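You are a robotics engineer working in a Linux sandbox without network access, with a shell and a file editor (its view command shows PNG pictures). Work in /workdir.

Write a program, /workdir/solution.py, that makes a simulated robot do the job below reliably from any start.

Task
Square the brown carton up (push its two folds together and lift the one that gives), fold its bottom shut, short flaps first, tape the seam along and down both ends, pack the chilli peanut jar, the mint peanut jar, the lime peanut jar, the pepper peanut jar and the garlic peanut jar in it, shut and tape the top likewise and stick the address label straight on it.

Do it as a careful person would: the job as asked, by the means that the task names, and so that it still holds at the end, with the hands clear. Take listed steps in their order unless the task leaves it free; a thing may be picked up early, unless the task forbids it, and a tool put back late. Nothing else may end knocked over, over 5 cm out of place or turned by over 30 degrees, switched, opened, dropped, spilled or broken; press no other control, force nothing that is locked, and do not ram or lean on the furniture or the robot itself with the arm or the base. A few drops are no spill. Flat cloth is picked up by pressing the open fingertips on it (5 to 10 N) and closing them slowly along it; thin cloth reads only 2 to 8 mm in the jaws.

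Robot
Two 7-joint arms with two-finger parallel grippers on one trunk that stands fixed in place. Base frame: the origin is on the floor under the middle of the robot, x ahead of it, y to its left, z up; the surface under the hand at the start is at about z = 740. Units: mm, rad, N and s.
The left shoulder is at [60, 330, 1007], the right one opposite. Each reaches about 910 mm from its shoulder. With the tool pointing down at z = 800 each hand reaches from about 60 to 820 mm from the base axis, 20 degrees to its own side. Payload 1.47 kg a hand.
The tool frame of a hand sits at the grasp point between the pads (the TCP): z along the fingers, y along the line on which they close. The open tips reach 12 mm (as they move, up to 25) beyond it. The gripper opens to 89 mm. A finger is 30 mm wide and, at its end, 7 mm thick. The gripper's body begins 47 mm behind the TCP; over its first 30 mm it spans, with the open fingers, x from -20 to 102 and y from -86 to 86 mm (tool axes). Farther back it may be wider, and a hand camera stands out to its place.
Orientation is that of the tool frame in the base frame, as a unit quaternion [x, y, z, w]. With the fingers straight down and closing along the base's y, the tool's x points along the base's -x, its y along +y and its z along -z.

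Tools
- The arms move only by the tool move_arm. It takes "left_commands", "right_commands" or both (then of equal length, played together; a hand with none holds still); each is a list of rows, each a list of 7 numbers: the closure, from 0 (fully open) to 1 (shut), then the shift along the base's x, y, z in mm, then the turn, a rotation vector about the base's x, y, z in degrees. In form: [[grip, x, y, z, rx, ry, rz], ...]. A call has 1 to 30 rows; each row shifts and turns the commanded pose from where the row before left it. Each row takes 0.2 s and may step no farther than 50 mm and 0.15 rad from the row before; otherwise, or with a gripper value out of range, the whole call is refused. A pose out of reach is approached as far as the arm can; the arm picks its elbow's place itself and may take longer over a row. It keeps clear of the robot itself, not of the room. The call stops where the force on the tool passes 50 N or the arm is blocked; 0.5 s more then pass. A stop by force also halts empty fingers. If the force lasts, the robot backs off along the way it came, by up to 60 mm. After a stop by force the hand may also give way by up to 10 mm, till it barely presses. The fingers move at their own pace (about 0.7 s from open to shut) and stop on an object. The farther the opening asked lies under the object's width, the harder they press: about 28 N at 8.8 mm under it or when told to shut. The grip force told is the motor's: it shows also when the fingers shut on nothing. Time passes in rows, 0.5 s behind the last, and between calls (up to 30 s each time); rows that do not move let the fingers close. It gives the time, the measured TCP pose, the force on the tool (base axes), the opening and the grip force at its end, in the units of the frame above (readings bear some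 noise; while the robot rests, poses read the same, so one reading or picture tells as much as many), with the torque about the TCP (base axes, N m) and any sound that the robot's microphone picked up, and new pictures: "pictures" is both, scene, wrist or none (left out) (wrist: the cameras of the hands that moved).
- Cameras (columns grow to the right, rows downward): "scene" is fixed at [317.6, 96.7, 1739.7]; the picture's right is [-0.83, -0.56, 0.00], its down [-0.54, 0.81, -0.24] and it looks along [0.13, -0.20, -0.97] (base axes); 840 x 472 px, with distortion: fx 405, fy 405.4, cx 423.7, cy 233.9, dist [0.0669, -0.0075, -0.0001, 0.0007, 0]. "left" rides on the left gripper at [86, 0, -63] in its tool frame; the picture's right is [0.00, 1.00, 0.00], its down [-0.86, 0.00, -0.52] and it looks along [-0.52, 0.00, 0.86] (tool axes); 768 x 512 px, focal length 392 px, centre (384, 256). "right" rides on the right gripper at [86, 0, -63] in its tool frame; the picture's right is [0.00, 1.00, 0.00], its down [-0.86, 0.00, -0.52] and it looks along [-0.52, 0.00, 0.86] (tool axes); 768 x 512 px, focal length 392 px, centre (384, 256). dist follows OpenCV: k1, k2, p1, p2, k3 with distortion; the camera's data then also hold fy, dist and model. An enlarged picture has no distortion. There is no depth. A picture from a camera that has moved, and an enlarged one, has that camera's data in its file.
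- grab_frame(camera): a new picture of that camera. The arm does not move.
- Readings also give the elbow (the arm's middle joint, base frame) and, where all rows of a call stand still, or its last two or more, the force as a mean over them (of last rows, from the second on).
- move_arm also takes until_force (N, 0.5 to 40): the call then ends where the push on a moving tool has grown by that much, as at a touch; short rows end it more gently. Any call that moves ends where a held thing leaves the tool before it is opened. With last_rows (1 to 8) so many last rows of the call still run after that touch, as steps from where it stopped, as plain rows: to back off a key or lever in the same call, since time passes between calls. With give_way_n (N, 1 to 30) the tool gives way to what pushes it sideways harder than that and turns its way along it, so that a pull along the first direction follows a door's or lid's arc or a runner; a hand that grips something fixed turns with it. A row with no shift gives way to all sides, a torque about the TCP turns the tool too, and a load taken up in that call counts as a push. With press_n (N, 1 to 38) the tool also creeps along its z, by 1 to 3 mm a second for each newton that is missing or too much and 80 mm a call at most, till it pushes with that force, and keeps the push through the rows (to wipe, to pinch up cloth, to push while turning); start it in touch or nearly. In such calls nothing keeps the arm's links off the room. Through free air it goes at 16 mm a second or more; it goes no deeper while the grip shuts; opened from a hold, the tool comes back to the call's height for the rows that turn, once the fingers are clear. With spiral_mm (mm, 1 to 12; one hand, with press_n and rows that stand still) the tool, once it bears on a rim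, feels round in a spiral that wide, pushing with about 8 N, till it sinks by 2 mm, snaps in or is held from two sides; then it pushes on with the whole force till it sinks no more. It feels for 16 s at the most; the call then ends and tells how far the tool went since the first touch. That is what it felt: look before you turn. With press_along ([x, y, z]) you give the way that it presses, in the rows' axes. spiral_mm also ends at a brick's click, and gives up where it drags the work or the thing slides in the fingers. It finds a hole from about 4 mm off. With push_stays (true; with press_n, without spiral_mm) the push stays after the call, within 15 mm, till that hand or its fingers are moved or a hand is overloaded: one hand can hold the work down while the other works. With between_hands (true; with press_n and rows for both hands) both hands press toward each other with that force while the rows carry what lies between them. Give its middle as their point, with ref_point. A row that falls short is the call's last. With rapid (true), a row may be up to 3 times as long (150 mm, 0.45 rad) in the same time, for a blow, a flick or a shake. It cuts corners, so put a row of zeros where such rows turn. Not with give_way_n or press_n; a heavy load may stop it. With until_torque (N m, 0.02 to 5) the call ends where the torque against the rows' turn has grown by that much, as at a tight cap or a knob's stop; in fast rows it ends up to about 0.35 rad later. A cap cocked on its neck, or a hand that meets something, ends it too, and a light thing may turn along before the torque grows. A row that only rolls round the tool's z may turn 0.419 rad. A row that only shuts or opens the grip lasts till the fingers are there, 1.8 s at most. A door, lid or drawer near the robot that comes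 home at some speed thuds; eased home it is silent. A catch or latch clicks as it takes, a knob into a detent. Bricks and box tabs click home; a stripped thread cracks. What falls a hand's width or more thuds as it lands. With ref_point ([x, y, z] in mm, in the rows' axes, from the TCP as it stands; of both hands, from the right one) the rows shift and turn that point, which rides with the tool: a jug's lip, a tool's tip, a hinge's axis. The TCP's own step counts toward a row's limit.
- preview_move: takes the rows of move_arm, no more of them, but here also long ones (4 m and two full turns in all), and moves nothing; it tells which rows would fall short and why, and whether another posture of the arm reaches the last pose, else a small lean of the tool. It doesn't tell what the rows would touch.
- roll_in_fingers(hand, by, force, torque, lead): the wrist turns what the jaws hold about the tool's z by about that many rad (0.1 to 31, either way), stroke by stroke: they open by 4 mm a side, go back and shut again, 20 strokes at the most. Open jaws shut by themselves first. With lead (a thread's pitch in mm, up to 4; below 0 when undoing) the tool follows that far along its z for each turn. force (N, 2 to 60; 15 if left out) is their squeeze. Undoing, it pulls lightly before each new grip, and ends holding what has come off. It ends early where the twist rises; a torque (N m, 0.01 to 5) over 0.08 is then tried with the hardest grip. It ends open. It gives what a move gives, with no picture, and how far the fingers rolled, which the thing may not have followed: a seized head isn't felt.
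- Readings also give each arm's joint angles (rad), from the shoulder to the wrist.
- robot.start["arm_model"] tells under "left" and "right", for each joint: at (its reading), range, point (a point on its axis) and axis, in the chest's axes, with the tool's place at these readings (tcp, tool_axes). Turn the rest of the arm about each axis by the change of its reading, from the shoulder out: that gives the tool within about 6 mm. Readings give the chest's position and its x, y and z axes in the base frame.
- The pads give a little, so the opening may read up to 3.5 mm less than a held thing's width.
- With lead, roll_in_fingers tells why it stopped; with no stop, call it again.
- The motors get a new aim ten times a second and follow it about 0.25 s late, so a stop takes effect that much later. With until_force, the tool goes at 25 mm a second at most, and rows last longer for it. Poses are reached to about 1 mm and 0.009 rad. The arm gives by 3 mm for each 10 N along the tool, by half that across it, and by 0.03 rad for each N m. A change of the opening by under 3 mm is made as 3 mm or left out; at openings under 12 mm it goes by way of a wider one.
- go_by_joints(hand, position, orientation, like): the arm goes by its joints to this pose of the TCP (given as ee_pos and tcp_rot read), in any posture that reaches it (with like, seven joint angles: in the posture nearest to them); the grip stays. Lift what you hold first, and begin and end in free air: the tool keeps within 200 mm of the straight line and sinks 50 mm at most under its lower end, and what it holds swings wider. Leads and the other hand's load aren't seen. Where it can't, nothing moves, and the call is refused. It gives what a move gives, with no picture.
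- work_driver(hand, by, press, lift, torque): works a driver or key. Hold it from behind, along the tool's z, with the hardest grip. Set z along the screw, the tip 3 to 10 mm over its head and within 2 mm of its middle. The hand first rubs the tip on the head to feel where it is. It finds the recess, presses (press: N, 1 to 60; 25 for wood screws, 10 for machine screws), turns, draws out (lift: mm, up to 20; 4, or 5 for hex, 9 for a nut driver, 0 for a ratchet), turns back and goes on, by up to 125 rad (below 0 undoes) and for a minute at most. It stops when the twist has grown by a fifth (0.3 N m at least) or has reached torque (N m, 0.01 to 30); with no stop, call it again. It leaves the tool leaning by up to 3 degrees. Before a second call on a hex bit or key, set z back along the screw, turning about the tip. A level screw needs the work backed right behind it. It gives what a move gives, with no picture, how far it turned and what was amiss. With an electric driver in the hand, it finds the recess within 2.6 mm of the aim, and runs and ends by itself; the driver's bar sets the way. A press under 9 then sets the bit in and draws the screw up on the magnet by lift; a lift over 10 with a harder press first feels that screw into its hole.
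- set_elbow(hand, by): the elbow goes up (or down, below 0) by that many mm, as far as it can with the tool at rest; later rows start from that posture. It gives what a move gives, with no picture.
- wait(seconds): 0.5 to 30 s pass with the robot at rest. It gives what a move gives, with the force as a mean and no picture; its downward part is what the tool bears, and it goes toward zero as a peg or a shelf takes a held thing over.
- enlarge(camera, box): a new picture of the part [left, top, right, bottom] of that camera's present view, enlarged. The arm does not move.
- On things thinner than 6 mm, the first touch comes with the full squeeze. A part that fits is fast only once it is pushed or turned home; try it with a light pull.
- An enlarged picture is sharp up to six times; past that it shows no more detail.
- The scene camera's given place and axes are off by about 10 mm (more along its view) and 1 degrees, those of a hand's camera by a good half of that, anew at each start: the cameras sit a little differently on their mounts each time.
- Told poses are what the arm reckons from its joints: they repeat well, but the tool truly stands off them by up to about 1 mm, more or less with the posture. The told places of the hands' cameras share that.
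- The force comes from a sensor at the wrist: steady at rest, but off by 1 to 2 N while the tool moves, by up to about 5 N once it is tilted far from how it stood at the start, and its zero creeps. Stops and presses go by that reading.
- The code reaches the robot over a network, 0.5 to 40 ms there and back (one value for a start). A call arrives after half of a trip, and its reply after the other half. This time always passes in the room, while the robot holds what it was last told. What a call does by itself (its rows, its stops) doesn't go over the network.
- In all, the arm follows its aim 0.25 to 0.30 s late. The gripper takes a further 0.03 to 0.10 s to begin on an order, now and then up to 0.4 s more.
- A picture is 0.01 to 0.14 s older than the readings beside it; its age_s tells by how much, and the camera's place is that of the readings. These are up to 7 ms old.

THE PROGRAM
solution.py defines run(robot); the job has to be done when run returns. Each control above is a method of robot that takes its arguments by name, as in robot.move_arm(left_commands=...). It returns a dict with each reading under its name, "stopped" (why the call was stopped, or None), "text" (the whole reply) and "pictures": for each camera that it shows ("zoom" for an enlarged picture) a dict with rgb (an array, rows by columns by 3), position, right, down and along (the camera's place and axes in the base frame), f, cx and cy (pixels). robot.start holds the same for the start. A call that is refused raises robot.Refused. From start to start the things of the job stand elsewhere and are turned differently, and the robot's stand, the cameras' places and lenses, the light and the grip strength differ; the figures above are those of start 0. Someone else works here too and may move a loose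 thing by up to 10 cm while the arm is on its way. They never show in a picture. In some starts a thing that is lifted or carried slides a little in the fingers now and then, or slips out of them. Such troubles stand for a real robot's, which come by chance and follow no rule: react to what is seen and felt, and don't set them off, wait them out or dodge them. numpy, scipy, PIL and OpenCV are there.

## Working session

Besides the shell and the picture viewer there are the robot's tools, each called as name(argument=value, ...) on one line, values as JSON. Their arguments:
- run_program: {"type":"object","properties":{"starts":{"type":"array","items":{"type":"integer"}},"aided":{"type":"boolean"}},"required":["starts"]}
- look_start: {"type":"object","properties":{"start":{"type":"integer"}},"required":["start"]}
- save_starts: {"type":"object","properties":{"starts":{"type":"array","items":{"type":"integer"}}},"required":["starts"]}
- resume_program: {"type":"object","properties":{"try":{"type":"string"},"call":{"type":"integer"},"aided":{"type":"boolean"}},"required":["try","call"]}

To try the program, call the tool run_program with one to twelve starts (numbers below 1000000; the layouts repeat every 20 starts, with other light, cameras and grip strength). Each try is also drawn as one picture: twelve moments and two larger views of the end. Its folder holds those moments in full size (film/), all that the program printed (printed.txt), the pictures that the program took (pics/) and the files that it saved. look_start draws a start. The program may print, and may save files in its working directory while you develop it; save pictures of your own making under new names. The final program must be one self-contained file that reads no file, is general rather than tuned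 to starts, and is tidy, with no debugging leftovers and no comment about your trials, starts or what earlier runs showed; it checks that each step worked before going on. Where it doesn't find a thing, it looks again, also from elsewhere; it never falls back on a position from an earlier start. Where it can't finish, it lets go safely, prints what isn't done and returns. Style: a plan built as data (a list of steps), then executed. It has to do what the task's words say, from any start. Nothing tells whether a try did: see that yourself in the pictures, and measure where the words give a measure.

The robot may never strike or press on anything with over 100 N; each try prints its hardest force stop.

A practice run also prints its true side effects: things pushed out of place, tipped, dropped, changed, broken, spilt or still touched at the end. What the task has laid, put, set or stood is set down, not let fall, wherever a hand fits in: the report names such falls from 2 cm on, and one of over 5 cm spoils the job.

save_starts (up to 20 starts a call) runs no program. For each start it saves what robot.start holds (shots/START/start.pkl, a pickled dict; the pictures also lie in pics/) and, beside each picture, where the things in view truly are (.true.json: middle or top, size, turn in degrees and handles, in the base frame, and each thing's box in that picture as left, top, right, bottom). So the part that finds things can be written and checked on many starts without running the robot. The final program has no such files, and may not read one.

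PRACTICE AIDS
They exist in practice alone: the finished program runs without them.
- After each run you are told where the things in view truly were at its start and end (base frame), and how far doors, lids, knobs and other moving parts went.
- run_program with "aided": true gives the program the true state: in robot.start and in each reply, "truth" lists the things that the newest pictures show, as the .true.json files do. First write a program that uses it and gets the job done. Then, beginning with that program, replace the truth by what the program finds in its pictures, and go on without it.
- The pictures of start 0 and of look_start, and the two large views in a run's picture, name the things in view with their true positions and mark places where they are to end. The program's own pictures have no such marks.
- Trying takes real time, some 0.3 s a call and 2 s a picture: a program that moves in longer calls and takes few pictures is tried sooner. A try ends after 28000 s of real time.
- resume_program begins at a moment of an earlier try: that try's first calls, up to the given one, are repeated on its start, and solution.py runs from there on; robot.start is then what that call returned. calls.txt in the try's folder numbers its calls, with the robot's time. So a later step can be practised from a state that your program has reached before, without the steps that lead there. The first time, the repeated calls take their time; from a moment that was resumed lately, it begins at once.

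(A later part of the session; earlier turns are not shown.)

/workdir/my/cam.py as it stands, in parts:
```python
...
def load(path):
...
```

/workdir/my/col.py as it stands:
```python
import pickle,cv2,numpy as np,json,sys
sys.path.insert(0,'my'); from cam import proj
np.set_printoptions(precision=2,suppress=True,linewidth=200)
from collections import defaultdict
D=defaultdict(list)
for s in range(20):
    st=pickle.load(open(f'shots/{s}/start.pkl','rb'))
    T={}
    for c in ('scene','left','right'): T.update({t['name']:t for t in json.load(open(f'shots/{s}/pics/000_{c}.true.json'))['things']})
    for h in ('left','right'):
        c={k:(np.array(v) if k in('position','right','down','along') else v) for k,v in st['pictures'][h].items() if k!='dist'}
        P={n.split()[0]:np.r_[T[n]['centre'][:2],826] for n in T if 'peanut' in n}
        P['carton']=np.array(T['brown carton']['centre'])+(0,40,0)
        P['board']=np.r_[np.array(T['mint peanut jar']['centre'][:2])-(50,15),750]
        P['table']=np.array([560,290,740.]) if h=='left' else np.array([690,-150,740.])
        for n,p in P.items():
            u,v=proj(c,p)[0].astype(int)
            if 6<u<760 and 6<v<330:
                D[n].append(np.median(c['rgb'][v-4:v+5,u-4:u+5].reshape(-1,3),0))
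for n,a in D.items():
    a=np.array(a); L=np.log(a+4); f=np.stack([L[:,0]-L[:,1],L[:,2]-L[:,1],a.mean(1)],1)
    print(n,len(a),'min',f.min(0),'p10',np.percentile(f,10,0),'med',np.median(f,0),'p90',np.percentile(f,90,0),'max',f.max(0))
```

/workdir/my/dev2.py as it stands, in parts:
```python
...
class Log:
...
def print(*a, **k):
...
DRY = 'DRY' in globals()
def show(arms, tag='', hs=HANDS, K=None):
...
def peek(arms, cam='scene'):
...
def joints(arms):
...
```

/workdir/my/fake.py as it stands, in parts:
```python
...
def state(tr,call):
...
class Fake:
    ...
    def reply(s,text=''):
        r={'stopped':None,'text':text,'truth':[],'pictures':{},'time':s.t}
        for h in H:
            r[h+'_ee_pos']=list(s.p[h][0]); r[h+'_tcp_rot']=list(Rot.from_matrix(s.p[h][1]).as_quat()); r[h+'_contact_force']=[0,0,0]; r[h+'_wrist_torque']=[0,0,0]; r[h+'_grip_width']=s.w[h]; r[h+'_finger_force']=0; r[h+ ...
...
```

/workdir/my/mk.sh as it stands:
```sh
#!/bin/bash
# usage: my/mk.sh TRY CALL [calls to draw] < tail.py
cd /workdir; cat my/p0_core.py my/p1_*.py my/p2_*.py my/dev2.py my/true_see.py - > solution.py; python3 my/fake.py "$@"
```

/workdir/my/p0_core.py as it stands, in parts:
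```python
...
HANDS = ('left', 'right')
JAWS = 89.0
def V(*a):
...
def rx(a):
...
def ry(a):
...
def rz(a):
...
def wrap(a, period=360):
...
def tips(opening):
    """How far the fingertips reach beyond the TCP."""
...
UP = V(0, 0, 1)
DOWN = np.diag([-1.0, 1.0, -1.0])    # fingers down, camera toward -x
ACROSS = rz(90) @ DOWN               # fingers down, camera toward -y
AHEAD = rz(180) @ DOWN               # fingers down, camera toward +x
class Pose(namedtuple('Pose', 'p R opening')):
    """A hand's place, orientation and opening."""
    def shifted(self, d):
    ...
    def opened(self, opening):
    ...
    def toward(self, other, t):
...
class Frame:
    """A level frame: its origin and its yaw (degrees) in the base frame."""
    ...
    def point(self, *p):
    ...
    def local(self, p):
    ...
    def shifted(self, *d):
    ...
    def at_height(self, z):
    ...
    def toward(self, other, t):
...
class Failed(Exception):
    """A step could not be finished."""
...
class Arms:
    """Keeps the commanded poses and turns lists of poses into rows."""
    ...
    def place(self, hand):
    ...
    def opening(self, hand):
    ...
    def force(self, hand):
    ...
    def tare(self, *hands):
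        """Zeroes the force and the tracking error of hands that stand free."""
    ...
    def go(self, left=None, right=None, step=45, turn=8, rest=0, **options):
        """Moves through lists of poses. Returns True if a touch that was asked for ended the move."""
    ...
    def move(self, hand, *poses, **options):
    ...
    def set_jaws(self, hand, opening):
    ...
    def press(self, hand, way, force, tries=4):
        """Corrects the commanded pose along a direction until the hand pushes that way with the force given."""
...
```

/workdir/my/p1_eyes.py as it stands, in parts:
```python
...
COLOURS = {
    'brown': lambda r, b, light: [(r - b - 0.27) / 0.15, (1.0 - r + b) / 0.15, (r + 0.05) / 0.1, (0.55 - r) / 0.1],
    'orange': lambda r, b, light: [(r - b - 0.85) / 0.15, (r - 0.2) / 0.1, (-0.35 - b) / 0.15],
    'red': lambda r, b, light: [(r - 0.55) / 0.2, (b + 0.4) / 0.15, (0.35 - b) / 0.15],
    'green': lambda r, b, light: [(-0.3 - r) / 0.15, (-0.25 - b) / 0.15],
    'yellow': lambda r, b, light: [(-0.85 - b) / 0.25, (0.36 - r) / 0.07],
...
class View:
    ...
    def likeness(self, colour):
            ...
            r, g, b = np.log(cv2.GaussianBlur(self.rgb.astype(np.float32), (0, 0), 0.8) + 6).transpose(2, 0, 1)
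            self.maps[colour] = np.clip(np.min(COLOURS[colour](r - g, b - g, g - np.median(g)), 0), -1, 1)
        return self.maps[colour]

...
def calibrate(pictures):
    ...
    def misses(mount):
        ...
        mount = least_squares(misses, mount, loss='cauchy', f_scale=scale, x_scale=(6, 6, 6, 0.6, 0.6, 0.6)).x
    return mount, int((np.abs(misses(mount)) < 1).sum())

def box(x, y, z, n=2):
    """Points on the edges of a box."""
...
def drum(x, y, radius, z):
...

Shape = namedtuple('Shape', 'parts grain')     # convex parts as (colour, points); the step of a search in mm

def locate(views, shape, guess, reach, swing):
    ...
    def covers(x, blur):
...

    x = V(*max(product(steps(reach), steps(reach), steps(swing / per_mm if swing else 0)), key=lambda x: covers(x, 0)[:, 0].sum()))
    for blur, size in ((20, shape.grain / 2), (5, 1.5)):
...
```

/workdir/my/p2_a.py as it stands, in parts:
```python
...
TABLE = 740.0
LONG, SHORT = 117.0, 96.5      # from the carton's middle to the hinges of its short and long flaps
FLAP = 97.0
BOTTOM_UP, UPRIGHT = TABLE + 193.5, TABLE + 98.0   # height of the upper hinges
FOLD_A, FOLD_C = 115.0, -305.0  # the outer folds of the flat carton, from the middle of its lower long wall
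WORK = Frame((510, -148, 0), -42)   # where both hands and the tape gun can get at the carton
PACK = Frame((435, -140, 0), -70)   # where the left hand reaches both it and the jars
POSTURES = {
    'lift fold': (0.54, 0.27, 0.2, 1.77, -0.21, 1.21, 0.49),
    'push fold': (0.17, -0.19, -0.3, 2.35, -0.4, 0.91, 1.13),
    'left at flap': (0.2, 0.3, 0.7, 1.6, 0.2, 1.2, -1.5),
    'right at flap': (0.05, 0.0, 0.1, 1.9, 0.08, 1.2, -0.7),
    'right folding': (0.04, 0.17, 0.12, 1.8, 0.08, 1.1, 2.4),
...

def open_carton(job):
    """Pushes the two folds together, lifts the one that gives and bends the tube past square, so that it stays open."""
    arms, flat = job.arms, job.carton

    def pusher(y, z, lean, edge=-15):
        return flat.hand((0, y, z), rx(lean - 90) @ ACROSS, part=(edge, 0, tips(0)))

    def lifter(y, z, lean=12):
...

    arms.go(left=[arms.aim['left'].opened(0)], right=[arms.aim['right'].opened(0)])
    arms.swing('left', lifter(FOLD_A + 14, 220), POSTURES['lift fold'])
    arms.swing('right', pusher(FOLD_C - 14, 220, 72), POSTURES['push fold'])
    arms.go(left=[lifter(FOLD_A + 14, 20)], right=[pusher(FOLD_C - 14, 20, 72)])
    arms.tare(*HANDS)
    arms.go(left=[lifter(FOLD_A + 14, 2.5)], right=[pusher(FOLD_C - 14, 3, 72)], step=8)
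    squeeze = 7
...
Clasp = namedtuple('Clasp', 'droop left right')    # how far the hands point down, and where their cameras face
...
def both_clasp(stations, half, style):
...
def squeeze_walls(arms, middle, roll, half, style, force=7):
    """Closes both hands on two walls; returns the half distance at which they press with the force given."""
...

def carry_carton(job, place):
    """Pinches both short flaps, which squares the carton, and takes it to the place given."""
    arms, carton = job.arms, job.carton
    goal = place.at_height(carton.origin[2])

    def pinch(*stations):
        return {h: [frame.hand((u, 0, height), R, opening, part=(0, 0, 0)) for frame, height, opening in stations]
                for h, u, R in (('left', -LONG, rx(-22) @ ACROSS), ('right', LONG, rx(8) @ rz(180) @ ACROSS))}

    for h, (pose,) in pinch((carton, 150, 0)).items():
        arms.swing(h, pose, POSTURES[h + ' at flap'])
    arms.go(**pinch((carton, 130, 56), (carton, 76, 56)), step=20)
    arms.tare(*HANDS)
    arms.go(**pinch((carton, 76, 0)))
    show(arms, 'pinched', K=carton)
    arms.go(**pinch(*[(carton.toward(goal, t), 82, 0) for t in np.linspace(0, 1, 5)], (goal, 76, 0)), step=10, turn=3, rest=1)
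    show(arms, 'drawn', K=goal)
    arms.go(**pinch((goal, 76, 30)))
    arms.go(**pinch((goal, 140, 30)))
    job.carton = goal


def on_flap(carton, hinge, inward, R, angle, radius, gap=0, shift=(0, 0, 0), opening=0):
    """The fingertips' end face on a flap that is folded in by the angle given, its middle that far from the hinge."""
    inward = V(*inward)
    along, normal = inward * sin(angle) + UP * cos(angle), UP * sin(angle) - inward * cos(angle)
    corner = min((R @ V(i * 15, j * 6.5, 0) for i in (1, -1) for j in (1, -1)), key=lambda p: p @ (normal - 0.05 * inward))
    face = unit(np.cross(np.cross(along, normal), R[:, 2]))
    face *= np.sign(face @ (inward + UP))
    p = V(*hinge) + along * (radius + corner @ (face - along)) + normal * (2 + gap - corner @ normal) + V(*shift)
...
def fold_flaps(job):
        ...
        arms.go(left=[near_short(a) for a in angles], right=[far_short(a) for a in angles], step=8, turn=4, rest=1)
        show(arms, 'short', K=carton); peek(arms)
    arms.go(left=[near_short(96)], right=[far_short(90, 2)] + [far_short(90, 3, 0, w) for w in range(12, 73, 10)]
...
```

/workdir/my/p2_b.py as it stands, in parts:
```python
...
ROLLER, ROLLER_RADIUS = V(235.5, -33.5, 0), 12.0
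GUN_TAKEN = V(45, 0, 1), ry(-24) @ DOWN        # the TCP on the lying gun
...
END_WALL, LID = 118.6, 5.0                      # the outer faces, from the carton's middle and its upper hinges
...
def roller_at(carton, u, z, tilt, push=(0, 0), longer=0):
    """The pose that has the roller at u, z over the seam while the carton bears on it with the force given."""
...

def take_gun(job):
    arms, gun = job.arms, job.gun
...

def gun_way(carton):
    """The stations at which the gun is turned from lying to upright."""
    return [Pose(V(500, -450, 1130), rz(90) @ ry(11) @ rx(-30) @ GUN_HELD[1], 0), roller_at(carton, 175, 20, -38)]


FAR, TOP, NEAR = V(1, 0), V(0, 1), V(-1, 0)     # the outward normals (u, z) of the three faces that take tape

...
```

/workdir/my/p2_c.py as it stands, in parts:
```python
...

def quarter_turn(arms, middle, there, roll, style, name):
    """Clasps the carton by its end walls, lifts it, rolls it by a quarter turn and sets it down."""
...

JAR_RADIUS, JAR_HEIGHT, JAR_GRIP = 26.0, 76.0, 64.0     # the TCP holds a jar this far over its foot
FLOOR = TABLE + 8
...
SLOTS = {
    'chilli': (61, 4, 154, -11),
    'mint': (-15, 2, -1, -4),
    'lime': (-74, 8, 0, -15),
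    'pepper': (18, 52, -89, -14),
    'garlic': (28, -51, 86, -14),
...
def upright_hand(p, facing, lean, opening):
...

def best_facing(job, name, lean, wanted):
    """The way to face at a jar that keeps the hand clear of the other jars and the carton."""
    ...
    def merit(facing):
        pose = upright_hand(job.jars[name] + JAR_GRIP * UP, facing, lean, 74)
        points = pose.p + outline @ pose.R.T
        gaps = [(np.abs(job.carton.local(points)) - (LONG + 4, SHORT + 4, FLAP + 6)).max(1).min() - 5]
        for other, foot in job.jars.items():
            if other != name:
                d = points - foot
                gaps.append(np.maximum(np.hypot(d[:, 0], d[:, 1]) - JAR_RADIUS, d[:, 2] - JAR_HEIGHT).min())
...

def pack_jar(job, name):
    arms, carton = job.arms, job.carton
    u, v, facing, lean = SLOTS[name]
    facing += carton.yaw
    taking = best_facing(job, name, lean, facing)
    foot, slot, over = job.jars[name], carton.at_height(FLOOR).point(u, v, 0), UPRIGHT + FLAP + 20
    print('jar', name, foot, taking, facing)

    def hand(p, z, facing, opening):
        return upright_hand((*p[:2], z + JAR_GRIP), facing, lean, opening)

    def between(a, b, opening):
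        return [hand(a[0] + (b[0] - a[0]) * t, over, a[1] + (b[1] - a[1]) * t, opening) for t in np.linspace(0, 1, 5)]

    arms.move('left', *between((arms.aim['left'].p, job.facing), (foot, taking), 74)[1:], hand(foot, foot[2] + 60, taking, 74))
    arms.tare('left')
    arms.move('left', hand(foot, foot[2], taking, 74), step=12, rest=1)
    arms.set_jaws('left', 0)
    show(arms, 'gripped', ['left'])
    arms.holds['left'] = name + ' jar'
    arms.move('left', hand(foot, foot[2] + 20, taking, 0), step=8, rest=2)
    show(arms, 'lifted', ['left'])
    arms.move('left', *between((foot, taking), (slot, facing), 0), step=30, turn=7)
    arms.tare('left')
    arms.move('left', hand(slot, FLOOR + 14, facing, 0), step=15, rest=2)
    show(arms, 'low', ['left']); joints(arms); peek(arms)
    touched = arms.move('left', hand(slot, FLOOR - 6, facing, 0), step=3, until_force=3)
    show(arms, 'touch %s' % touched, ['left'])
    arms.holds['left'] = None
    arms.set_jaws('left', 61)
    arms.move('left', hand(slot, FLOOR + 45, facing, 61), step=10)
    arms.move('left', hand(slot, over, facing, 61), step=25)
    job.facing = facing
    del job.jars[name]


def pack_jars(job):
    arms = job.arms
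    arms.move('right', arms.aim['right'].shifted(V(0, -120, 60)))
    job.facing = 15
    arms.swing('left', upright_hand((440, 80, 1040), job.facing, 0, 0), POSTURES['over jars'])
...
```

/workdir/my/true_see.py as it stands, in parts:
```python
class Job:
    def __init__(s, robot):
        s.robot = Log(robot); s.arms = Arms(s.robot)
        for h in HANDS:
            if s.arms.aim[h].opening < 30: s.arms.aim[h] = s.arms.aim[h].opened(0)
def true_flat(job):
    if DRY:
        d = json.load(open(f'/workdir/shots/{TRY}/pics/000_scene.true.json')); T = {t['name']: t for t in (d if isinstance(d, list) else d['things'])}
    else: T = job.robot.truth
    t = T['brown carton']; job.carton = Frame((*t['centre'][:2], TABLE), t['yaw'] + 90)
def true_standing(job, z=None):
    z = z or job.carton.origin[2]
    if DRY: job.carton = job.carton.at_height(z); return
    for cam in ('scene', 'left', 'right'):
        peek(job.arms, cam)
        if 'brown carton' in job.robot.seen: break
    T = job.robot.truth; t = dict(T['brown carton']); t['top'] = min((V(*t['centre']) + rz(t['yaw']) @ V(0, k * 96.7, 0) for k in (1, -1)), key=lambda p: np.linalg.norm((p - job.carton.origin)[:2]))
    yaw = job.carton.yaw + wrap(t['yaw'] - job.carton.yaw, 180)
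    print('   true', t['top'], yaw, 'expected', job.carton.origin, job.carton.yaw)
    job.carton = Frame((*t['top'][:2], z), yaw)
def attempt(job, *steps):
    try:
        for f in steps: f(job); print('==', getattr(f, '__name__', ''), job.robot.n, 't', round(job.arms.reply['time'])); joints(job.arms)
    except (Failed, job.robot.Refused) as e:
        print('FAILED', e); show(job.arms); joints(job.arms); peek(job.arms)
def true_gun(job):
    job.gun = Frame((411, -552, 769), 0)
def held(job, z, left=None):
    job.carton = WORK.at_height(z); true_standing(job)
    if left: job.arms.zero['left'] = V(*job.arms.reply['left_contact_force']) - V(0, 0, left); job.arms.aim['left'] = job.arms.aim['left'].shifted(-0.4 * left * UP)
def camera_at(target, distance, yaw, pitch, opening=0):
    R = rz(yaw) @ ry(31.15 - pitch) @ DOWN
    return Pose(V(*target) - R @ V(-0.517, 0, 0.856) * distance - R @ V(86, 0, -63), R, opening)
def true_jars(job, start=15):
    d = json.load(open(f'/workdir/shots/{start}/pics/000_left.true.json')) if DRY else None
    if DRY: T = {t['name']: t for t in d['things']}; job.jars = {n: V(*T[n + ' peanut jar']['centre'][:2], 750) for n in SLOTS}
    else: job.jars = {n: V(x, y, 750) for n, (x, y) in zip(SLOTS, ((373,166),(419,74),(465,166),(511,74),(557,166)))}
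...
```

View /workdir/my/a.png

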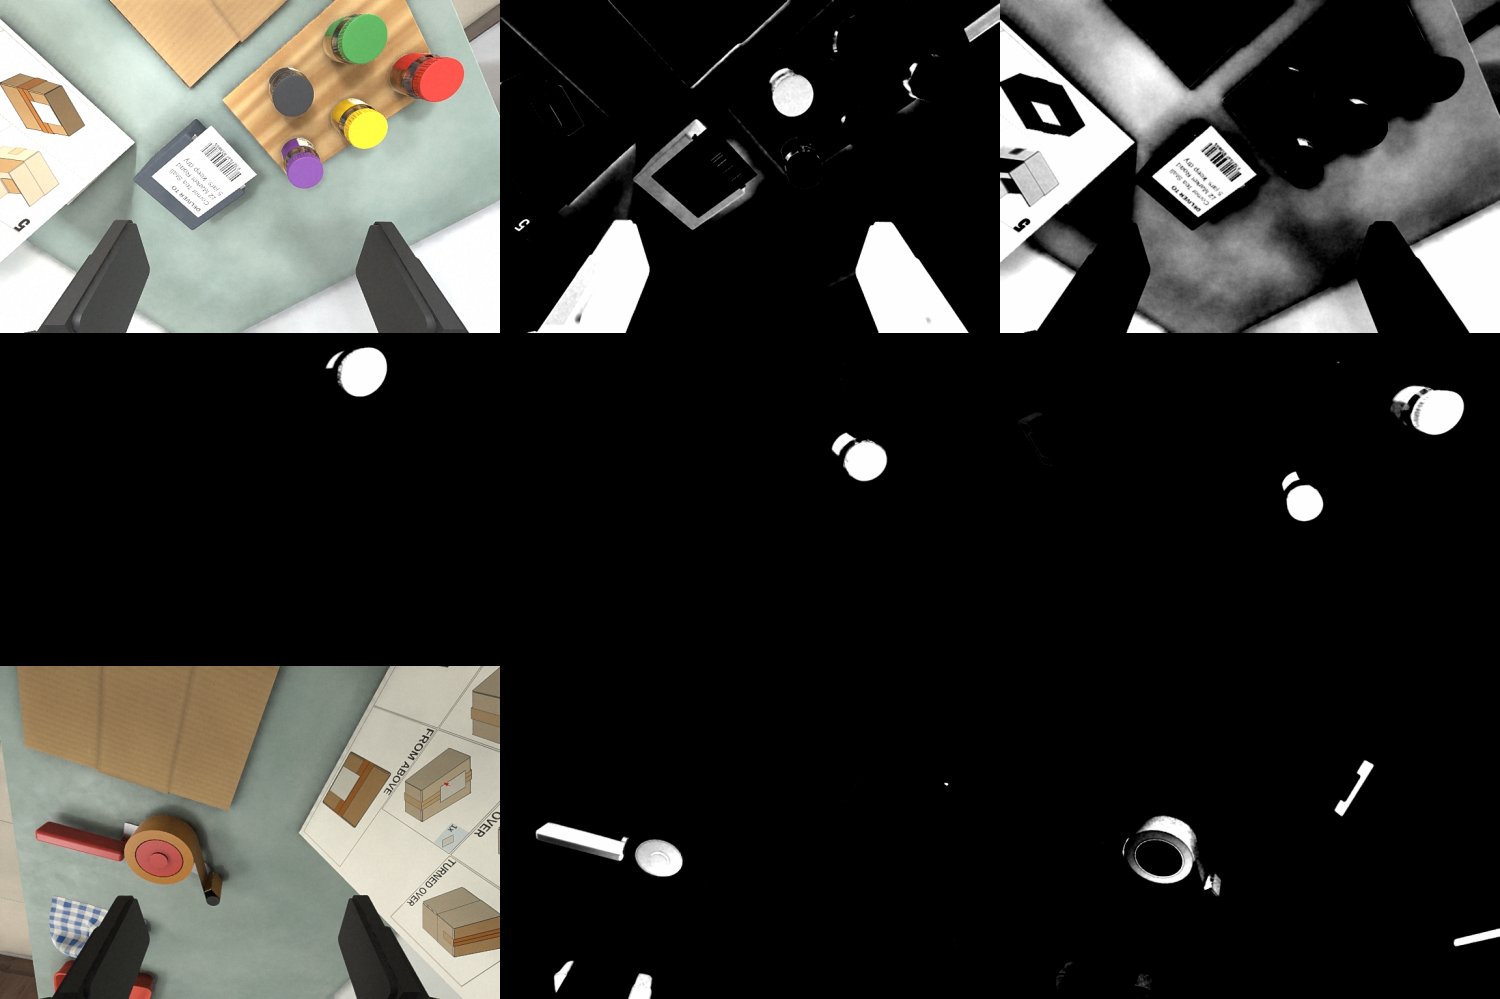

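```bash
cd /workdir; python3 - <<'EOF'
s=open('my/p1_eyes.py').read()
s=s.replace("""    'brown': lambda r, b, light: [(r - b - 0.27) / 0.15, (1.0 - r + b) / 0.15, (r + 0.05) / 0.1, (0.55 - r) / 0.1],""","""    'brown': lambda r, b, light: [(r - b - 0.27) / 0.15, (r + 0.05) / 0.1, (0.7 - r) / 0.1],""")
s=s.replace("""[(r - 0.55) / 0.2, (b + 0.4) / 0.15, (0.35 - b) / 0.15]""","""[(r - 0.45) / 0.15, (b + 0.38) / 0.12, (0.3 - b) / 0.15]""")
s=s.replace("""            self.maps[colour] = np.clip(np.min(COLOURS[colour](r - g, b - g, g - np.median(g)), 0), -1, 1)
""","""            like = np.clip(np.min(COLOURS[colour](r - g, b - g, g - np.median(g)), 0), -1, 1)
            if colour == 'dark':    # leave out thin lines, and the fingers, which reach in from the lower edge
                like = cv2.morphologyEx(like, cv2.MORPH_OPEN, np.ones((7, 7)))
                blobs = cv2.connectedComponents((like > 0).astype(np.uint8))[1]
                like[np.isin(blobs, blobs[-1]) & (blobs > 0)] = -1
            self.maps[colour] = like
""")
s=s.replace("""Shape = namedtuple('Shape', 'parts grain')     # convex parts as (colour, points); the step of a search in mm""","""Shape = namedtuple('Shape', 'name parts grain')     # convex parts as (colour, points); the step of a search in mm""")
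s=s.replace("key=lambda x: covers(x, 0)[:, 0].sum()))","key=lambda x: covers(x, 50)[:, 0].sum()))")
s+='''

class Job:
    """The robot, and what is known of the things."""

    def __init__(self, robot):
        self.robot, self.arms = robot, Arms(robot)
        self.mounts, self.jars = {}, {}
        self.carton = self.gun = self.gun_home = self.label = self.facing = None

    def look(self, *hands):
        return [View(self.robot.grab_frame(camera=h)['pictures'][h], self.mounts[h]) for h in hands]

    def find(self, shape, guess, *hands, reach=110, swing=20):
        """Looks for a thing round where it was last; if it is not seen, looks again from other places."""
        home = {h: self.arms.aim[h] for h in hands}
        for shift in (None, (0, 0, 70), (-60, 0, 110), (40, 0, 110)):
            if shift:
                self.arms.go(**{h: [pose.shifted(V(*shift))] for h, pose in home.items()}, rest=1)
            frame, fit = locate(self.look(*hands), shape, guess, reach, swing)
            if fit > 0.45:
                return frame
            reach, swing = reach + 30, 1.5 * swing
        raise Failed('the %s is not to be seen' % shape.name)

    def close_in(self, shape, frame, ways, **search):
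        """Takes the hands up to a thing, until it is still seen where they went. ways(frame) gives their poses."""
        for _ in range(5):
            track = ways(frame)
            self.arms.go(**track, step=30, rest=1)
            self.arms.tare(*track)
            aimed, frame = frame, self.find(shape, frame, *track, **search)
            if np.linalg.norm(frame.origin - aimed.origin) < 7 and abs(frame.yaw - aimed.yaw) < 4:
                return frame
        raise Failed('the %s does not stay in one place' % shape.name)
'''
open('my/p1_eyes.py','w').write(s)

s=open('my/p2_a.py').read()
s=s.replace('''

def open_carton(job):''','''
FLAT_CARTON = Shape('flat carton', [('brown', box((-146, 146), (-306, 114), (1, 8)))], 20)
GUN = Shape('tape gun', [('red', box((-58, 69), (-9, 9), (-15, 14))), ('red', drum(130, 26.5, 36.7, (24,)))], 14)
LABEL = Shape('address label', [('white', box((-57.5, 57.5), (-46, 46), (0,)))], 12)
LIDS = {name: Shape(name + ' jar', [(colour, drum(0, 0, 23.5, (59, 76)))], 12) for name, colour in
        dict(chilli='red', mint='green', lime='yellow', pepper='dark', garlic='purple').items()}
SURVEY = [  # for each hand: its place, its turn about the vertical and its lean
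    (((390, 160, 1080), 5, 0), ((400, -150, 1080), 0, 8)),
    (((480, 180, 1060), 15, 25), ((520, -260, 1040), 0, -5)),
    (((560, 60, 1060), 50, 5), ((560, -380, 1060), -35, 22)),
    (((620, 130, 1040), 95, 28), ((600, -330, 1050), -70, 0)),
    (((620, 110, 1060), 140, 5), ((620, -400, 1060), -120, 22)),
]


def standing(carton, top):
    """The squared carton, from the table up to a height over its upper hinges."""
    return Shape('carton', [('brown', box((-LONG - 2, LONG + 2), (-SHORT - 2, SHORT + 2), (TABLE - carton.origin[2], top), 5))], 20)


def survey(job):
    """Looks over the table from several sides, which calibrates the cameras, and finds the things."""
    arms, shots = job.arms, []
    for stations in SURVEY:
        arms.go(*[[Pose(V(*p), rz(yaw) @ ry(lean) @ DOWN, JAWS)] for p, yaw, lean in stations], rest=1, pictures='wrist')
        shots.append(arms.reply['pictures'])
    views = {}
    for h in HANDS:
        job.mounts[h] = calibrate([shot[h] for shot in shots])
        views[h] = [View(shot[h], job.mounts[h]) for shot in shots]

    def spot(shape, hand, middle, reach, swing):
        frame, fit = locate(views[hand][:4], shape, Frame(middle, 0), reach, swing)
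        return frame if fit > 0.3 else job.find(shape, Frame(middle, 0), hand, reach=reach, swing=swing)

    job.carton = spot(FLAT_CARTON, 'right', (480, -140, TABLE), 100, 40)
    job.gun = job.gun_home = spot(GUN, 'right', (410, -540, TABLE + 29), 90, 30)
    job.label = spot(LABEL, 'left', (690, 100, TABLE + 75), 80, 40)
    job.jars = {name: spot(lid, 'left', (460, 130, TABLE + 10), 160, 0) for name, lid in LIDS.items()}


def open_carton(job):''')
s=s.replace('''    arms, flat = job.arms, job.carton

    def pusher(y, z, lean, edge=-15):
        return flat.hand(''','''    arms, flat = job.arms, job.carton

    def pusher(y, z, lean, edge=-15):
        return flat.hand(''')
s=s.replace('''    arms.go(left=[lifter(FOLD_A + 14, 20)], right=[pusher(FOLD_C - 14, 20, 72)])
    arms.tare(*HANDS)
''','''    flat = job.close_in(FLAT_CARTON, flat, over_folds)
    arms.go(left=[lifter(FOLD_A + 12, 20)], right=[pusher(FOLD_C - 12, 20, 72)], step=20)
    arms.tare(*HANDS)
''')
s=s.replace("arms.go(left=[lifter(FOLD_A + 14, 2.5)], right=[pusher(FOLD_C - 14, 3, 72)], step=8)","arms.go(left=[lifter(FOLD_A + 12, 2.5)], right=[pusher(FOLD_C - 12, 3, 72)], step=8)")
s=s.replace('''    arms.go(left=[arms.aim['left'].opened(0)], right''','''    def over_folds(frame):
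        nonlocal flat
        flat = frame
        return dict(left=[lifter(FOLD_A + 12, 105)], right=[pusher(FOLD_C - 12, 105, 72)])

    arms.go(left=[arms.aim['left'].opened(0)], right''')
a=s.index('def carry_carton'); b=s.index('def on_flap')
s=s[:a]+'''def carry_carton(job, place):
    """Pinches both short flaps, which squares the carton, and takes it to the place given."""
    arms, shape = job.arms, standing(job.carton, FLAP)
    goal = place.at_height(job.carton.origin[2])

    def pinch(*stations):
        return {h: [frame.hand((u, 0, height), R, opening, part=(0, 0, 0)) for frame, height, opening in stations]
                for h, u, R in (('left', -LONG, rx(-22) @ ACROSS), ('right', LONG, rx(8) @ rz(180) @ ACROSS))}

    for h, (pose,) in pinch((job.carton, 190, 0)).items():
        arms.swing(h, pose, POSTURES[h + ' at flap'])
    for _ in range(3):
        carton = job.close_in(shape, job.carton, lambda frame: pinch((frame, 170, 56)))
        arms.go(**pinch((carton, 130, 56), (carton, 76, 56)), step=20)
        arms.go(**pinch((carton, 76, 0)))
        show(arms, 'pinched', K=carton)
        if all(arms.opening(h) > 1.5 for h in HANDS) or DRY:
            arms.go(**pinch(*[(carton.toward(goal, t), 82, 0) for t in np.linspace(0, 1, 5)], (goal, 76, 0)), step=10, turn=3, rest=1)
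            carton = goal
        show(arms, 'drawn', K=goal)
        arms.go(**pinch((carton, 76, 30)))
        arms.go(**pinch((carton, 130, 30), (carton, 170, 56)), rest=1)
        job.carton = job.find(shape, carton, *HANDS)
        if np.linalg.norm(job.carton.origin - goal.origin) < 14 and abs(job.carton.yaw - goal.yaw) < 6:
            return
    raise Failed('the carton is not at its place')


'''+s[b:]
open('my/p2_a.py','w').write(s)
s=open('my/p1_eyes.py').read()
s=s.replace("    return mount, int((np.abs(misses(mount)) < 1).sum())","    print('   mount', np.round(mount, 2).tolist(), int((np.abs(misses(mount)) < 1).sum()))\n    return mount")
open('my/p1_eyes.py','w').write(s)

s=open('my/p2_b.py').read()
a=s.index('def take_gun'); b=s.index('def gun_way')
s=s[:a]+'''def over_gun(gun, up, opening):
    return gun.hand(GUN_TAKEN[0] + up * UP, GUN_TAKEN[1], opening, part=(0, 0, 0))


def take_gun(job):
    arms = job.arms
    arms.swing('right', over_gun(job.gun, 200, 0), POSTURES['over gun'])
    gun = job.close_in(GUN, job.gun, lambda frame: dict(right=[over_gun(frame, 110, 54)]))
    arms.move('right', over_gun(gun, 80, 54), over_gun(gun, 15, 54), step=25)
    arms.tare('right')
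    arms.move('right', over_gun(gun, 0, 54), step=5)
    arms.set_jaws('right', 0)
    arms.move('right', over_gun(gun, 60, 0), step=8, rest=2)
    arms.holds['right'] = 'tape gun'
    show(arms, 'gun', ['right'])
    arms.move('right', over_gun(gun, 250, 0), *gun_way(job.carton), step=25, turn=5.5)


'''+s[b:]
s=s.replace("roller_at(carton, 175, 20, -38)]","roller_at(carton, 150, 60, -30)]")
a=s.index('FAR, TOP, NEAR'); 
s=s[:a]+'''FAR, TOP, NEAR = (1, 0), (0, 1), (-1, 0)     # the outward normals (u, z) of the three faces that take tape
ROLLER_END = Shape('roller', [('dark', drum(0, 0, ROLLER_RADIUS, (26,)) @ rx(90).T)], 6)


class Roller:
    """Rolls the gun over the carton's faces, and corrects for each face by what it feels."""

    def __init__(self, arms, carton):
        self.arms, self.carton = arms, carton
        self.longer, self.aside, self.proud = 0.0, 0.0, {FAR: -2.0, TOP: 0.0, NEAR: 0.0}

    def pose(self, face, at, force=0, gap=0, tilt=None):
        """The roller on a face, at a place u along the top or z down an end."""
        spot = V(at, LID) if face == TOP else V(face[0] * END_WALL, at)
        if tilt is None:
            tilt = {FAR: -37, TOP: np.interp(at, [-END_WALL, -80, 0], [28, 15, 0]), NEAR: 73}[face]
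        middle = spot + (ROLLER_RADIUS + gap + self.proud[face]) * V(*face)
        return roller_at(self.carton.shifted(0, -self.aside, 0), *middle, tilt, force * V(*face), self.longer)

    def hop(self, *poses):
        self.arms.move('right', *poses, step=14, turn=5)

    def roll(self, face, *stations, force=6.5):
        """Returns once the roller presses at the last station."""
        for _ in range(8):
            self.arms.move('right', *[self.pose(face, at, force) for at in stations], step=6, turn=3, rest=1)
            felt = (self.arms.force('right') @ self.carton.R)[::2] @ face
            print('[%d] at %.0f felt %.1f longer %.1f' % (self.arms.robot.n, stations[-1], felt, self.longer), V(*self.proud.values()), self.arms.force('right') @ self.carton.R, self.arms.opening('right'), 'left', self.arms.force('left') @ self.carton.R)
            if DRY: return
            excess = np.clip((felt - force) * (1.2 if face == FAR else 0.5), -3.5, 4)
            if face == TOP:
                self.longer += excess
            else:
                self.proud[face] += excess
            if felt > 0.7 * force:
                return
            stations = stations[-1:]
        raise Failed('the roller does not meet the carton')


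def sight_roller(job, roller):
    """Shows the roller to the left camera, over the seam, to learn how the gun sits in the fingers."""
    carton, u, gap = job.carton, 40, 22
    job.arms.move('right', roller.pose(TOP, 90, gap=45), roller.pose(TOP, u, gap=gap), step=20, turn=5, rest=1)
    view, = job.look('left')
    aimed = carton.shifted(u, 0, LID + ROLLER_RADIUS + gap)
    seen, fit = locate([view], ROLLER_END, aimed, 36, 0)
    eye, end = aimed.local(view.place), aimed.local(seen.point(0, -26, 0))
    _, v, z = eye + (end - eye) * eye[0] / (eye[0] - end[0])
    print('   roller', round(fit, 2), 'aside %.1f longer %.1f' % (v + 26, -z))


def brace(job):
    arms, carton = job.arms, job.carton

    def finger(z):
        return carton.hand((-40, 66, z), rx(-42) @ ACROSS, part=(-15, 0, tips(0)))

    arms.move('left', arms.aim['left'].shifted(20 * UP), finger(25), finger(8), step=15)
    arms.tare('left')
    arms.move('left', finger(-5), step=4, rest=2)
    arms.press('left', -UP, 22)


def tape_seam(job, leg):
    """Runs one strip up the far end, along the seam and down the near end, and cuts it off."""
    arms = job.arms
    arms.press('left', -UP, 22)
    carton, fit = locate(job.look('left'), standing(job.carton, LID), job.carton, 20, 4)
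    job.carton = carton
    roller = Roller(arms, carton)
    sight_roller(job, roller)
    roller.hop(roller.pose(TOP, END_WALL + 26, gap=25, tilt=-30), roller.pose(FAR, -leg - 6, gap=12))
    arms.tare('right')
    for z in (-leg - 6, -25, -3):
        roller.roll(FAR, z, force=6)
    roller.hop(roller.pose(FAR, -3, gap=5), roller.pose(FAR, LID + 22, tilt=-30), roller.pose(TOP, END_WALL - 10, gap=10))
    arms.tare('right')
    roller.roll(TOP, END_WALL - 10, force=4.5)
    for u in (80, 45):
        roller.roll(TOP, u)
    brace(job)
    for u in (0, -50, -80, -END_WALL + 14):
        roller.roll(TOP, u)
    roller.hop(roller.pose(TOP, -END_WALL + 14, gap=6), roller.pose(TOP, -END_WALL - 18, gap=3, tilt=50), roller.pose(NEAR, -4, gap=9))
    arms.tare('right')
    for z in (-4, -24, -leg):
        roller.roll(NEAR, z)
    arms.heard = ''
    for z in (-leg, -47):
        arms.move('right', roller.pose(NEAR, z, 4, tilt=55), step=5, turn=2.5)
        for tilt in (47, 44, 41, 38):
            arms.move('right', roller.pose(NEAR, z, 4, tilt=tilt), step=5, turn=2.5, rest=1)
            show(arms, f'cut {tilt}', ['right'], K=job.carton)
            if 'snap' in arms.heard or DRY:
                arms.move('right', roller.pose(NEAR, z, 0, 35, tilt), step=8)
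                job.look('left')
                return
    raise Failed('the tape is not cut')


def put_gun_back(job):
    arms, gun, carton = job.arms, job.gun_home, job.carton
    here = arms.aim['left']
    arms.move('left', here.shifted(20 * UP), here.shifted(V(-60, 130, 130)))
    arms.move('right', roller_at(carton, -170, 50, 25), roller_at(carton, 0, 60, 0), *gun_way(carton)[::-1],
              over_gun(gun, 250, 0), over_gun(gun, 60, 0), step=25, turn=5.5)
    arms.holds['right'] = None
    arms.move('right', over_gun(gun.shifted(-5, 0, 0), 1, 0), step=8, rest=1)
    show(arms, 'gun down', ['right'])
    arms.set_jaws('right', 54)
    arms.move('right', over_gun(gun, 40, 54), over_gun(gun, 220, 54), step=25, rest=1)
    job.gun = job.find(GUN, gun, 'right')
'''
open('my/p2_b.py','w').write(s)

s=open('my/p2_c.py').read()
a=s.index('def quarter_turn'); b=s.index('JAR_RADIUS, JAR_HEIGHT')
s=s[:a]+'''def quarter_turn(job, middle, there, roll, extent, name):
    """Clasps the carton by its end walls, lifts it, rolls it by a quarter turn and sets it down."""
    arms, style = job.arms, Clasp(45, DOWN, AHEAD)
    shape = Shape('carton', [('brown', box(extent[0], (-LONG - 2, LONG + 2), V(0, extent[1]) + TABLE - middle.origin[2], 5))], 20)

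    def above(frame):
        return both_clasp([(frame.shifted(0, 0, 130), roll + 10)], END_WALL + 40, style)

    for h, (pose,) in above(middle).items():
        arms.swing(h, pose, POSTURES[h + name])
    middle = job.close_in(shape, middle, above)
    arms.go(**both_clasp([(middle, roll)], END_WALL + 16, style), step=20)
    arms.tare(*HANDS)
    half = squeeze_walls(arms, middle, roll, END_WALL - 3, style)
    start, end = middle.at_height(TABLE + 178), there.at_height(TABLE + 178)
    arms.go(**both_clasp([(start, roll), (start.toward(end, 0.5), roll + 45), (end, roll + 90)], half, style), step=15, turn=4.5)
    arms.go(**both_clasp([(there.shifted(0, 0, 20), roll + 90)], half, style), step=15)
    arms.go(**both_clasp([(there, roll + 90)], half, style), step=5, rest=1)
    show(arms, 'down', K=there)
    arms.go(**both_clasp([(there, roll + 90)], END_WALL + 6, style), step=5)
    arms.go(**both_clasp([(there.shifted(0, 0, 40), roll + 80)], END_WALL + 22, style), step=20)
    arms.go(**both_clasp([(there.at_height(TABLE + 230), roll + 70), (there.at_height(TABLE + 270), -30)], END_WALL + 40, style))


def turn_over(job):
    """Turns the carton onto its taped bottom, in two quarter turns about its long axis."""
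    middle = Frame((*job.carton.origin[:2], TABLE + 130), job.carton.yaw + 90)
    lying = Frame((470, -218, TABLE + 97), 20)
    quarter_turn(job, middle, lying, -40, ((-SHORT - 2, SHORT + 2), 198), ' at end')
    quarter_turn(job, lying, lying.at_height(TABLE + 68), -55, ((-130, 68), 197), ' at lying end')
    job.carton = Frame((*lying.origin[:2], UPRIGHT), lying.yaw - 90)


'''+s[b:]
s=s.replace("pose = upright_hand(job.jars[name] + JAR_GRIP * UP, facing, lean, 74)","pose = upright_hand(jar.origin + JAR_GRIP * UP, facing, lean, 74)")
s=s.replace("def best_facing(job, name, lean, wanted):","def best_facing(job, name, jar, lean, wanted):")
s=s.replace("""        for other, foot in job.jars.items():
            if other != name:
                d = points - foot""","""        for other, foot in job.jars.items():
            if other != name:
                d = points - foot.origin""")
a=s.index('def pack_jar(job')
s=s[:a]+'''def pack_jar(job, name):
    arms, carton = job.arms, job.carton
    u, v, facing, lean = SLOTS[name]
    facing += carton.yaw
    slot, over = carton.at_height(FLOOR).shifted(u, v, 0), UPRIGHT + FLAP + 20

    def hand(p, z, facing, opening):
        return upright_hand((*p[:2], z + JAR_GRIP), facing, lean, opening)

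    def across(p, facing, opening):
        """The way from where the hand is to above a point, over the carton's flaps."""
        here, job.facing, before = arms.aim['left'].p, facing, job.facing
        return [hand(here + (p - here) * t, over, before + (facing - before) * t, opening) for t in np.linspace(0, 1, 5)]

    def above(jar):
        way = across(jar.origin, best_facing(job, name, jar, lean, facing), 74)
        near = np.linalg.norm((jar.origin - arms.aim['left'].p)[:2]) < 7
        return dict(left=way * (not near) + [hand(jar.origin, jar.origin[2] + 75, job.facing, 74)])

    foot = job.close_in(LIDS[name], job.jars[name], above, swing=0).origin
    taking = job.facing
    print('jar', name, foot, taking, facing)
    arms.move('left', hand(foot, foot[2] + 45, taking, 74), hand(foot, foot[2], taking, 74), step=12, rest=1)
    arms.set_jaws('left', 0)
    show(arms, 'gripped', ['left'])
    arms.holds['left'] = name + ' jar'
    arms.move('left', hand(foot, foot[2] + 20, taking, 0), step=8, rest=2)
    arms.move('left', *across(slot.origin, facing, 0), step=30, turn=7)
    arms.tare('left')
    arms.move('left', hand(slot.origin, FLOOR + 14, facing, 0), step=15, rest=2)
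    touched = arms.move('left', hand(slot.origin, FLOOR - 6, facing, 0), step=3, until_force=3)
    show(arms, 'touch %s' % touched, ['left'])
    arms.holds['left'] = None
    arms.set_jaws('left', 61)
    arms.move('left', hand(slot.origin, FLOOR + 45, facing, 61), step=10)
    arms.move('left', hand(slot.origin, over, facing, 61), step=25, rest=1)
    job.find(LIDS[name], slot, 'left', reach=24, swing=0)
    del job.jars[name]


def pack_jars(job):
    arms = job.arms
    arms.move('right', arms.aim['right'].shifted(V(0, -120, 30)))
    job.facing = 15
    arms.swing('left', upright_hand((440, 80, 1040), job.facing, 0, 0), POSTURES['over jars'])
    for name in SLOTS:
        pack_jar(job, name)
'''
open('my/p2_c.py','w').write(s)

# dev harness
s=open('my/dev2.py').read()
open('my/dev2.py','w').write(s)
open('my/true_see.py','w').write('''import pickle
_locate, _calibrate, _Job = locate, calibrate, Job
LOG = None
def true_frame(name, guess):
    T = LOG.truth
    if DRY and not T:
        for c in ('scene', 'left', 'right'): T.update({t['name']: t for t in json.load(open(f'/workdir/shots/{TRY if TRY.isdigit() else TRY.split("start")[1]}/pics/000_{c}.true.json'))['things']})
    z = guess.origin[2]
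    if name == 'flat carton': t = T['brown carton']; return Frame((*t['centre'][:2], z), t['yaw'] + 90)
    if name == 'tape gun':
        if DRY and 'red tape gun' not in T: return Frame((411, -552, 769), 0)
        t = T['red tape gun']; return Frame(t['handles'][0], t['yaw'])
    if name == 'address label': t = T[name]; return Frame(t['centre'], guess.yaw + wrap(t['yaw'] + 90 - guess.yaw, 180))
    if name.endswith('jar'): t = T[name.replace('jar', 'peanut jar')]; return Frame(V(*t['centre']) - (0, 0, 38), guess.yaw)
    if name == 'carton' and not DRY:
        a, b = T['brown carton'], T['brown carton back wall']
        return Frame((*(V(*a['centre']) + b['centre'])[:2] / 2, z), guess.yaw + wrap(a['yaw'] - guess.yaw, 90))
def locate(views, shape, guess, reach, swing):
    try: true = true_frame(shape.name, guess)
    except KeyError: true = None
    if DRY: return (true if true and LOG.n < 7 else guess), 1
    t = _time.time(); frame, fit = _locate(views, shape, guess, reach, swing)
    print(f'[{LOG.n}] see {shape.name} {frame.origin} {frame.yaw:.1f} fit {fit:.2f} moved {np.linalg.norm(frame.origin - guess.origin):.0f}',
          f'err {true.local(frame.origin)} {frame.yaw - true.yaw:.1f}' if true else '', f'{_time.time() - t:.1f}s')
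    pickle.dump(dict(views=[(cv2.imencode('.png', v.rgb)[1], v.f, v.middle, v.place, v.axes) for v in views], shape=tuple(shape), guess=(guess.origin, guess.yaw), reach=reach, swing=swing,
                     found=(frame.origin, frame.yaw), true=true and (true.origin, true.yaw)), open(f'see_{LOG.n:03d}_{shape.name.split()[0]}.pkl', 'wb'))
    return frame, fit
if DRY:
    calibrate = lambda pictures: np.zeros(6)
    class View:
        def __init__(s, *a): s.place = V(0, 0, 2000)
class Job(_Job):
    def __init__(s, robot, state=None):
        global LOG
        LOG = Log(robot); _Job.__init__(s, LOG)
        for h in HANDS:
            if s.arms.aim[h].opening < 30: s.arms.aim[h] = s.arms.aim[h].opened(0)
        if state:
            F = lambda v: Frame(v[1], v[2]) if isinstance(v, tuple) and v[0] == 'F' else {k: F(x) for k, x in v.items()} if isinstance(v, dict) else V(*v) if isinstance(v, list) else v
            for k, v in state.items():
                if k == 'aim': s.arms.aim = {h: Pose(V(*p), np.array(R), o) for h, (p, R, o) in v.items()}
                elif k in ('zero', 'holds'): setattr(s.arms, k, F(v))
                else: setattr(s, k, F(v))
def dump(job):
    F = lambda v: ('F', v.origin.tolist(), float(v.yaw)) if isinstance(v, Frame) else {k: F(x) for k, x in v.items()} if isinstance(v, dict) else v.tolist() if isinstance(v, (np.ndarray, np.floating)) else v
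    d = {k: F(v) for k, v in vars(job).items() if k not in ('robot', 'arms')}
    d.update(zero=F(job.arms.zero), holds=job.arms.holds, aim={h: (p.p.tolist(), p.R.tolist(), float(p.opening)) for h, p in job.arms.aim.items()})
    open(f'job_{LOG.n}.txt', 'w').write(repr(d))
def attempt(job, *steps):
    try:
        for f in steps:
            f, *a = f if isinstance(f, tuple) else (f,)
            f(job, *a); print('==', f.__name__, job.robot.n, 't', round(job.arms.reply['time'])); joints(job.arms); dump(job)
    except (Failed, job.robot.Refused) as e:
        print('FAILED', e); show(job.arms); joints(job.arms); peek(job.arms)
def camera_at(target, distance, yaw, pitch, opening=0):
    R = rz(yaw) @ ry(31.15 - pitch) @ DOWN
    return Pose(V(*target) - R @ V(-0.517, 0, 0.856) * distance - R @ V(86, 0, -63), R, opening)
''')
s=open('my/fake.py').read()
s=s.replace("'pictures':{}","'pictures':{'left':0,'right':0}")
open('my/fake.py','w').write(s)
s=open('my/p2_a.py').read()
s=s.replace("; peek(arms)","")
open('my/p2_a.py','w').write(s)
EOF
cat > /tmp/tail.py <<'EOF'
def run(robot):
    job = Job(robot)
    attempt(job, survey, open_carton, stand_carton, (carry_carton, WORK), fold_flaps, take_gun, (tape_seam, 50), put_gun_back, turn_over, (carry_carton, PACK), pack_jars,
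            (carry_carton, WORK), fold_flaps, take_gun, (tape_seam, 38), put_gun_back)
EOF
my/mk.sh 15 0 < /tmp/tail.py
```

```text
call 3: right limit 0.04 j7 row 3
call 13: left jars -1.0 link 8 row 4
call 15: left jars -7.0 link 8 row 1
call 16: left jars -4.0 link 8 row 0
call 29: pair -12.0 links (7, 8) row 11
call 31: pair -11.0 links (7, 8) row 0
call 32: pair -4.0 links (7, 8) row 0
call 33: pair 17.0 links (8, 8) row 0
call 70: pair 6.0 links (8, 8) row 8
call 71: pair 23.0 links (8, 8) row 0
call 167 swing left: line -5
call 182: left wall 11.0 link 3 row 13
call 185: left jars -32.0 link 8 row 6
call 255 swing left: pair 18
dry ok 340 calls 589 s {'left': array([-0.4,  0.3,  0.7,  1.8,  0.5,  1.4, -2.1]), 'right': array([-0.2, -0.3, -0.3,  2.4,  0.2,  0.7,  2.4])}
```

```bash
cd /workdir; grep "^==" /tmp/dry/log.txt | tr '\n' ';'; grep -A3 "^== put_gun" /tmp/dry/log.txt | head -4;  grep -A3 "^== turn_over" /tmp/dry/log.txt | head -4; grep -n "jars" my/kin.py
```

```text
== survey 5 t 9;== open_carton 40 t 57;== stand_carton 50 t 80;== carry_carton 63 t 95;== fold_flaps 80 t 132;== take_gun 91 t 152;== tape_seam 128 t 215;== put_gun_back 136 t 239;== turn_over 166 t 287;== carry_carton 179 t 301;== pack_jars 254 t 430;== carry_carton 267 t 446;== fold_flaps 284 t 483;== take_gun 295 t 504;== tape_seam 332 t 565;== put_gun_back 340 t 589;== put_gun_back 136 t 239
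   q [-0.41, 0.29, 0.8, 1.62, 0.47, 1.59, -1.97] [-0.08, -0.34, -0.48, 2.41, 0.11, 0.68, 2.5]
   swing left [0.68, -0.34, 0.3, 2.51, -1.16, 0.5, -0.6] [0.68, -0.34, 0.3, 2.51, -1.16, 0.5, -0.6]
   swing right [-0.27, 0.79, 0.11, 0.97, 0.7, 1.87, -1.19] [-0.27, 0.79, 0.11, 0.97, 0.7, 1.87, -1.19]
== turn_over 166 t 287
   q [-0.24, -0.26, 0.82, 2.27, -1.97, -0.29, -0.23] [-0.57, 0.17, 0.06, 1.86, 0.81, 1.58, -1.28]
   swing left [0.27, 0.59, 0.7, 1.21, -0.0, 1.59, -1.89] [0.27, 0.59, 0.7, 1.21, -0.0, 1.59, -1.89]
   swing right [-0.13, -0.2, 0.1, 2.11, 0.08, 1.1, -0.41] [-0.13, -0.2, 0.1, 2.11, 0.08, 1.1, -0.41]
65:WORLD={'table':((650,-400,640),(355,950,100),np.eye(3)),'jars':((460,120,783),(135,80,43),np.eye(3)),'feeder':((705,95,777),(65,85,38),np.eye(3)),
```

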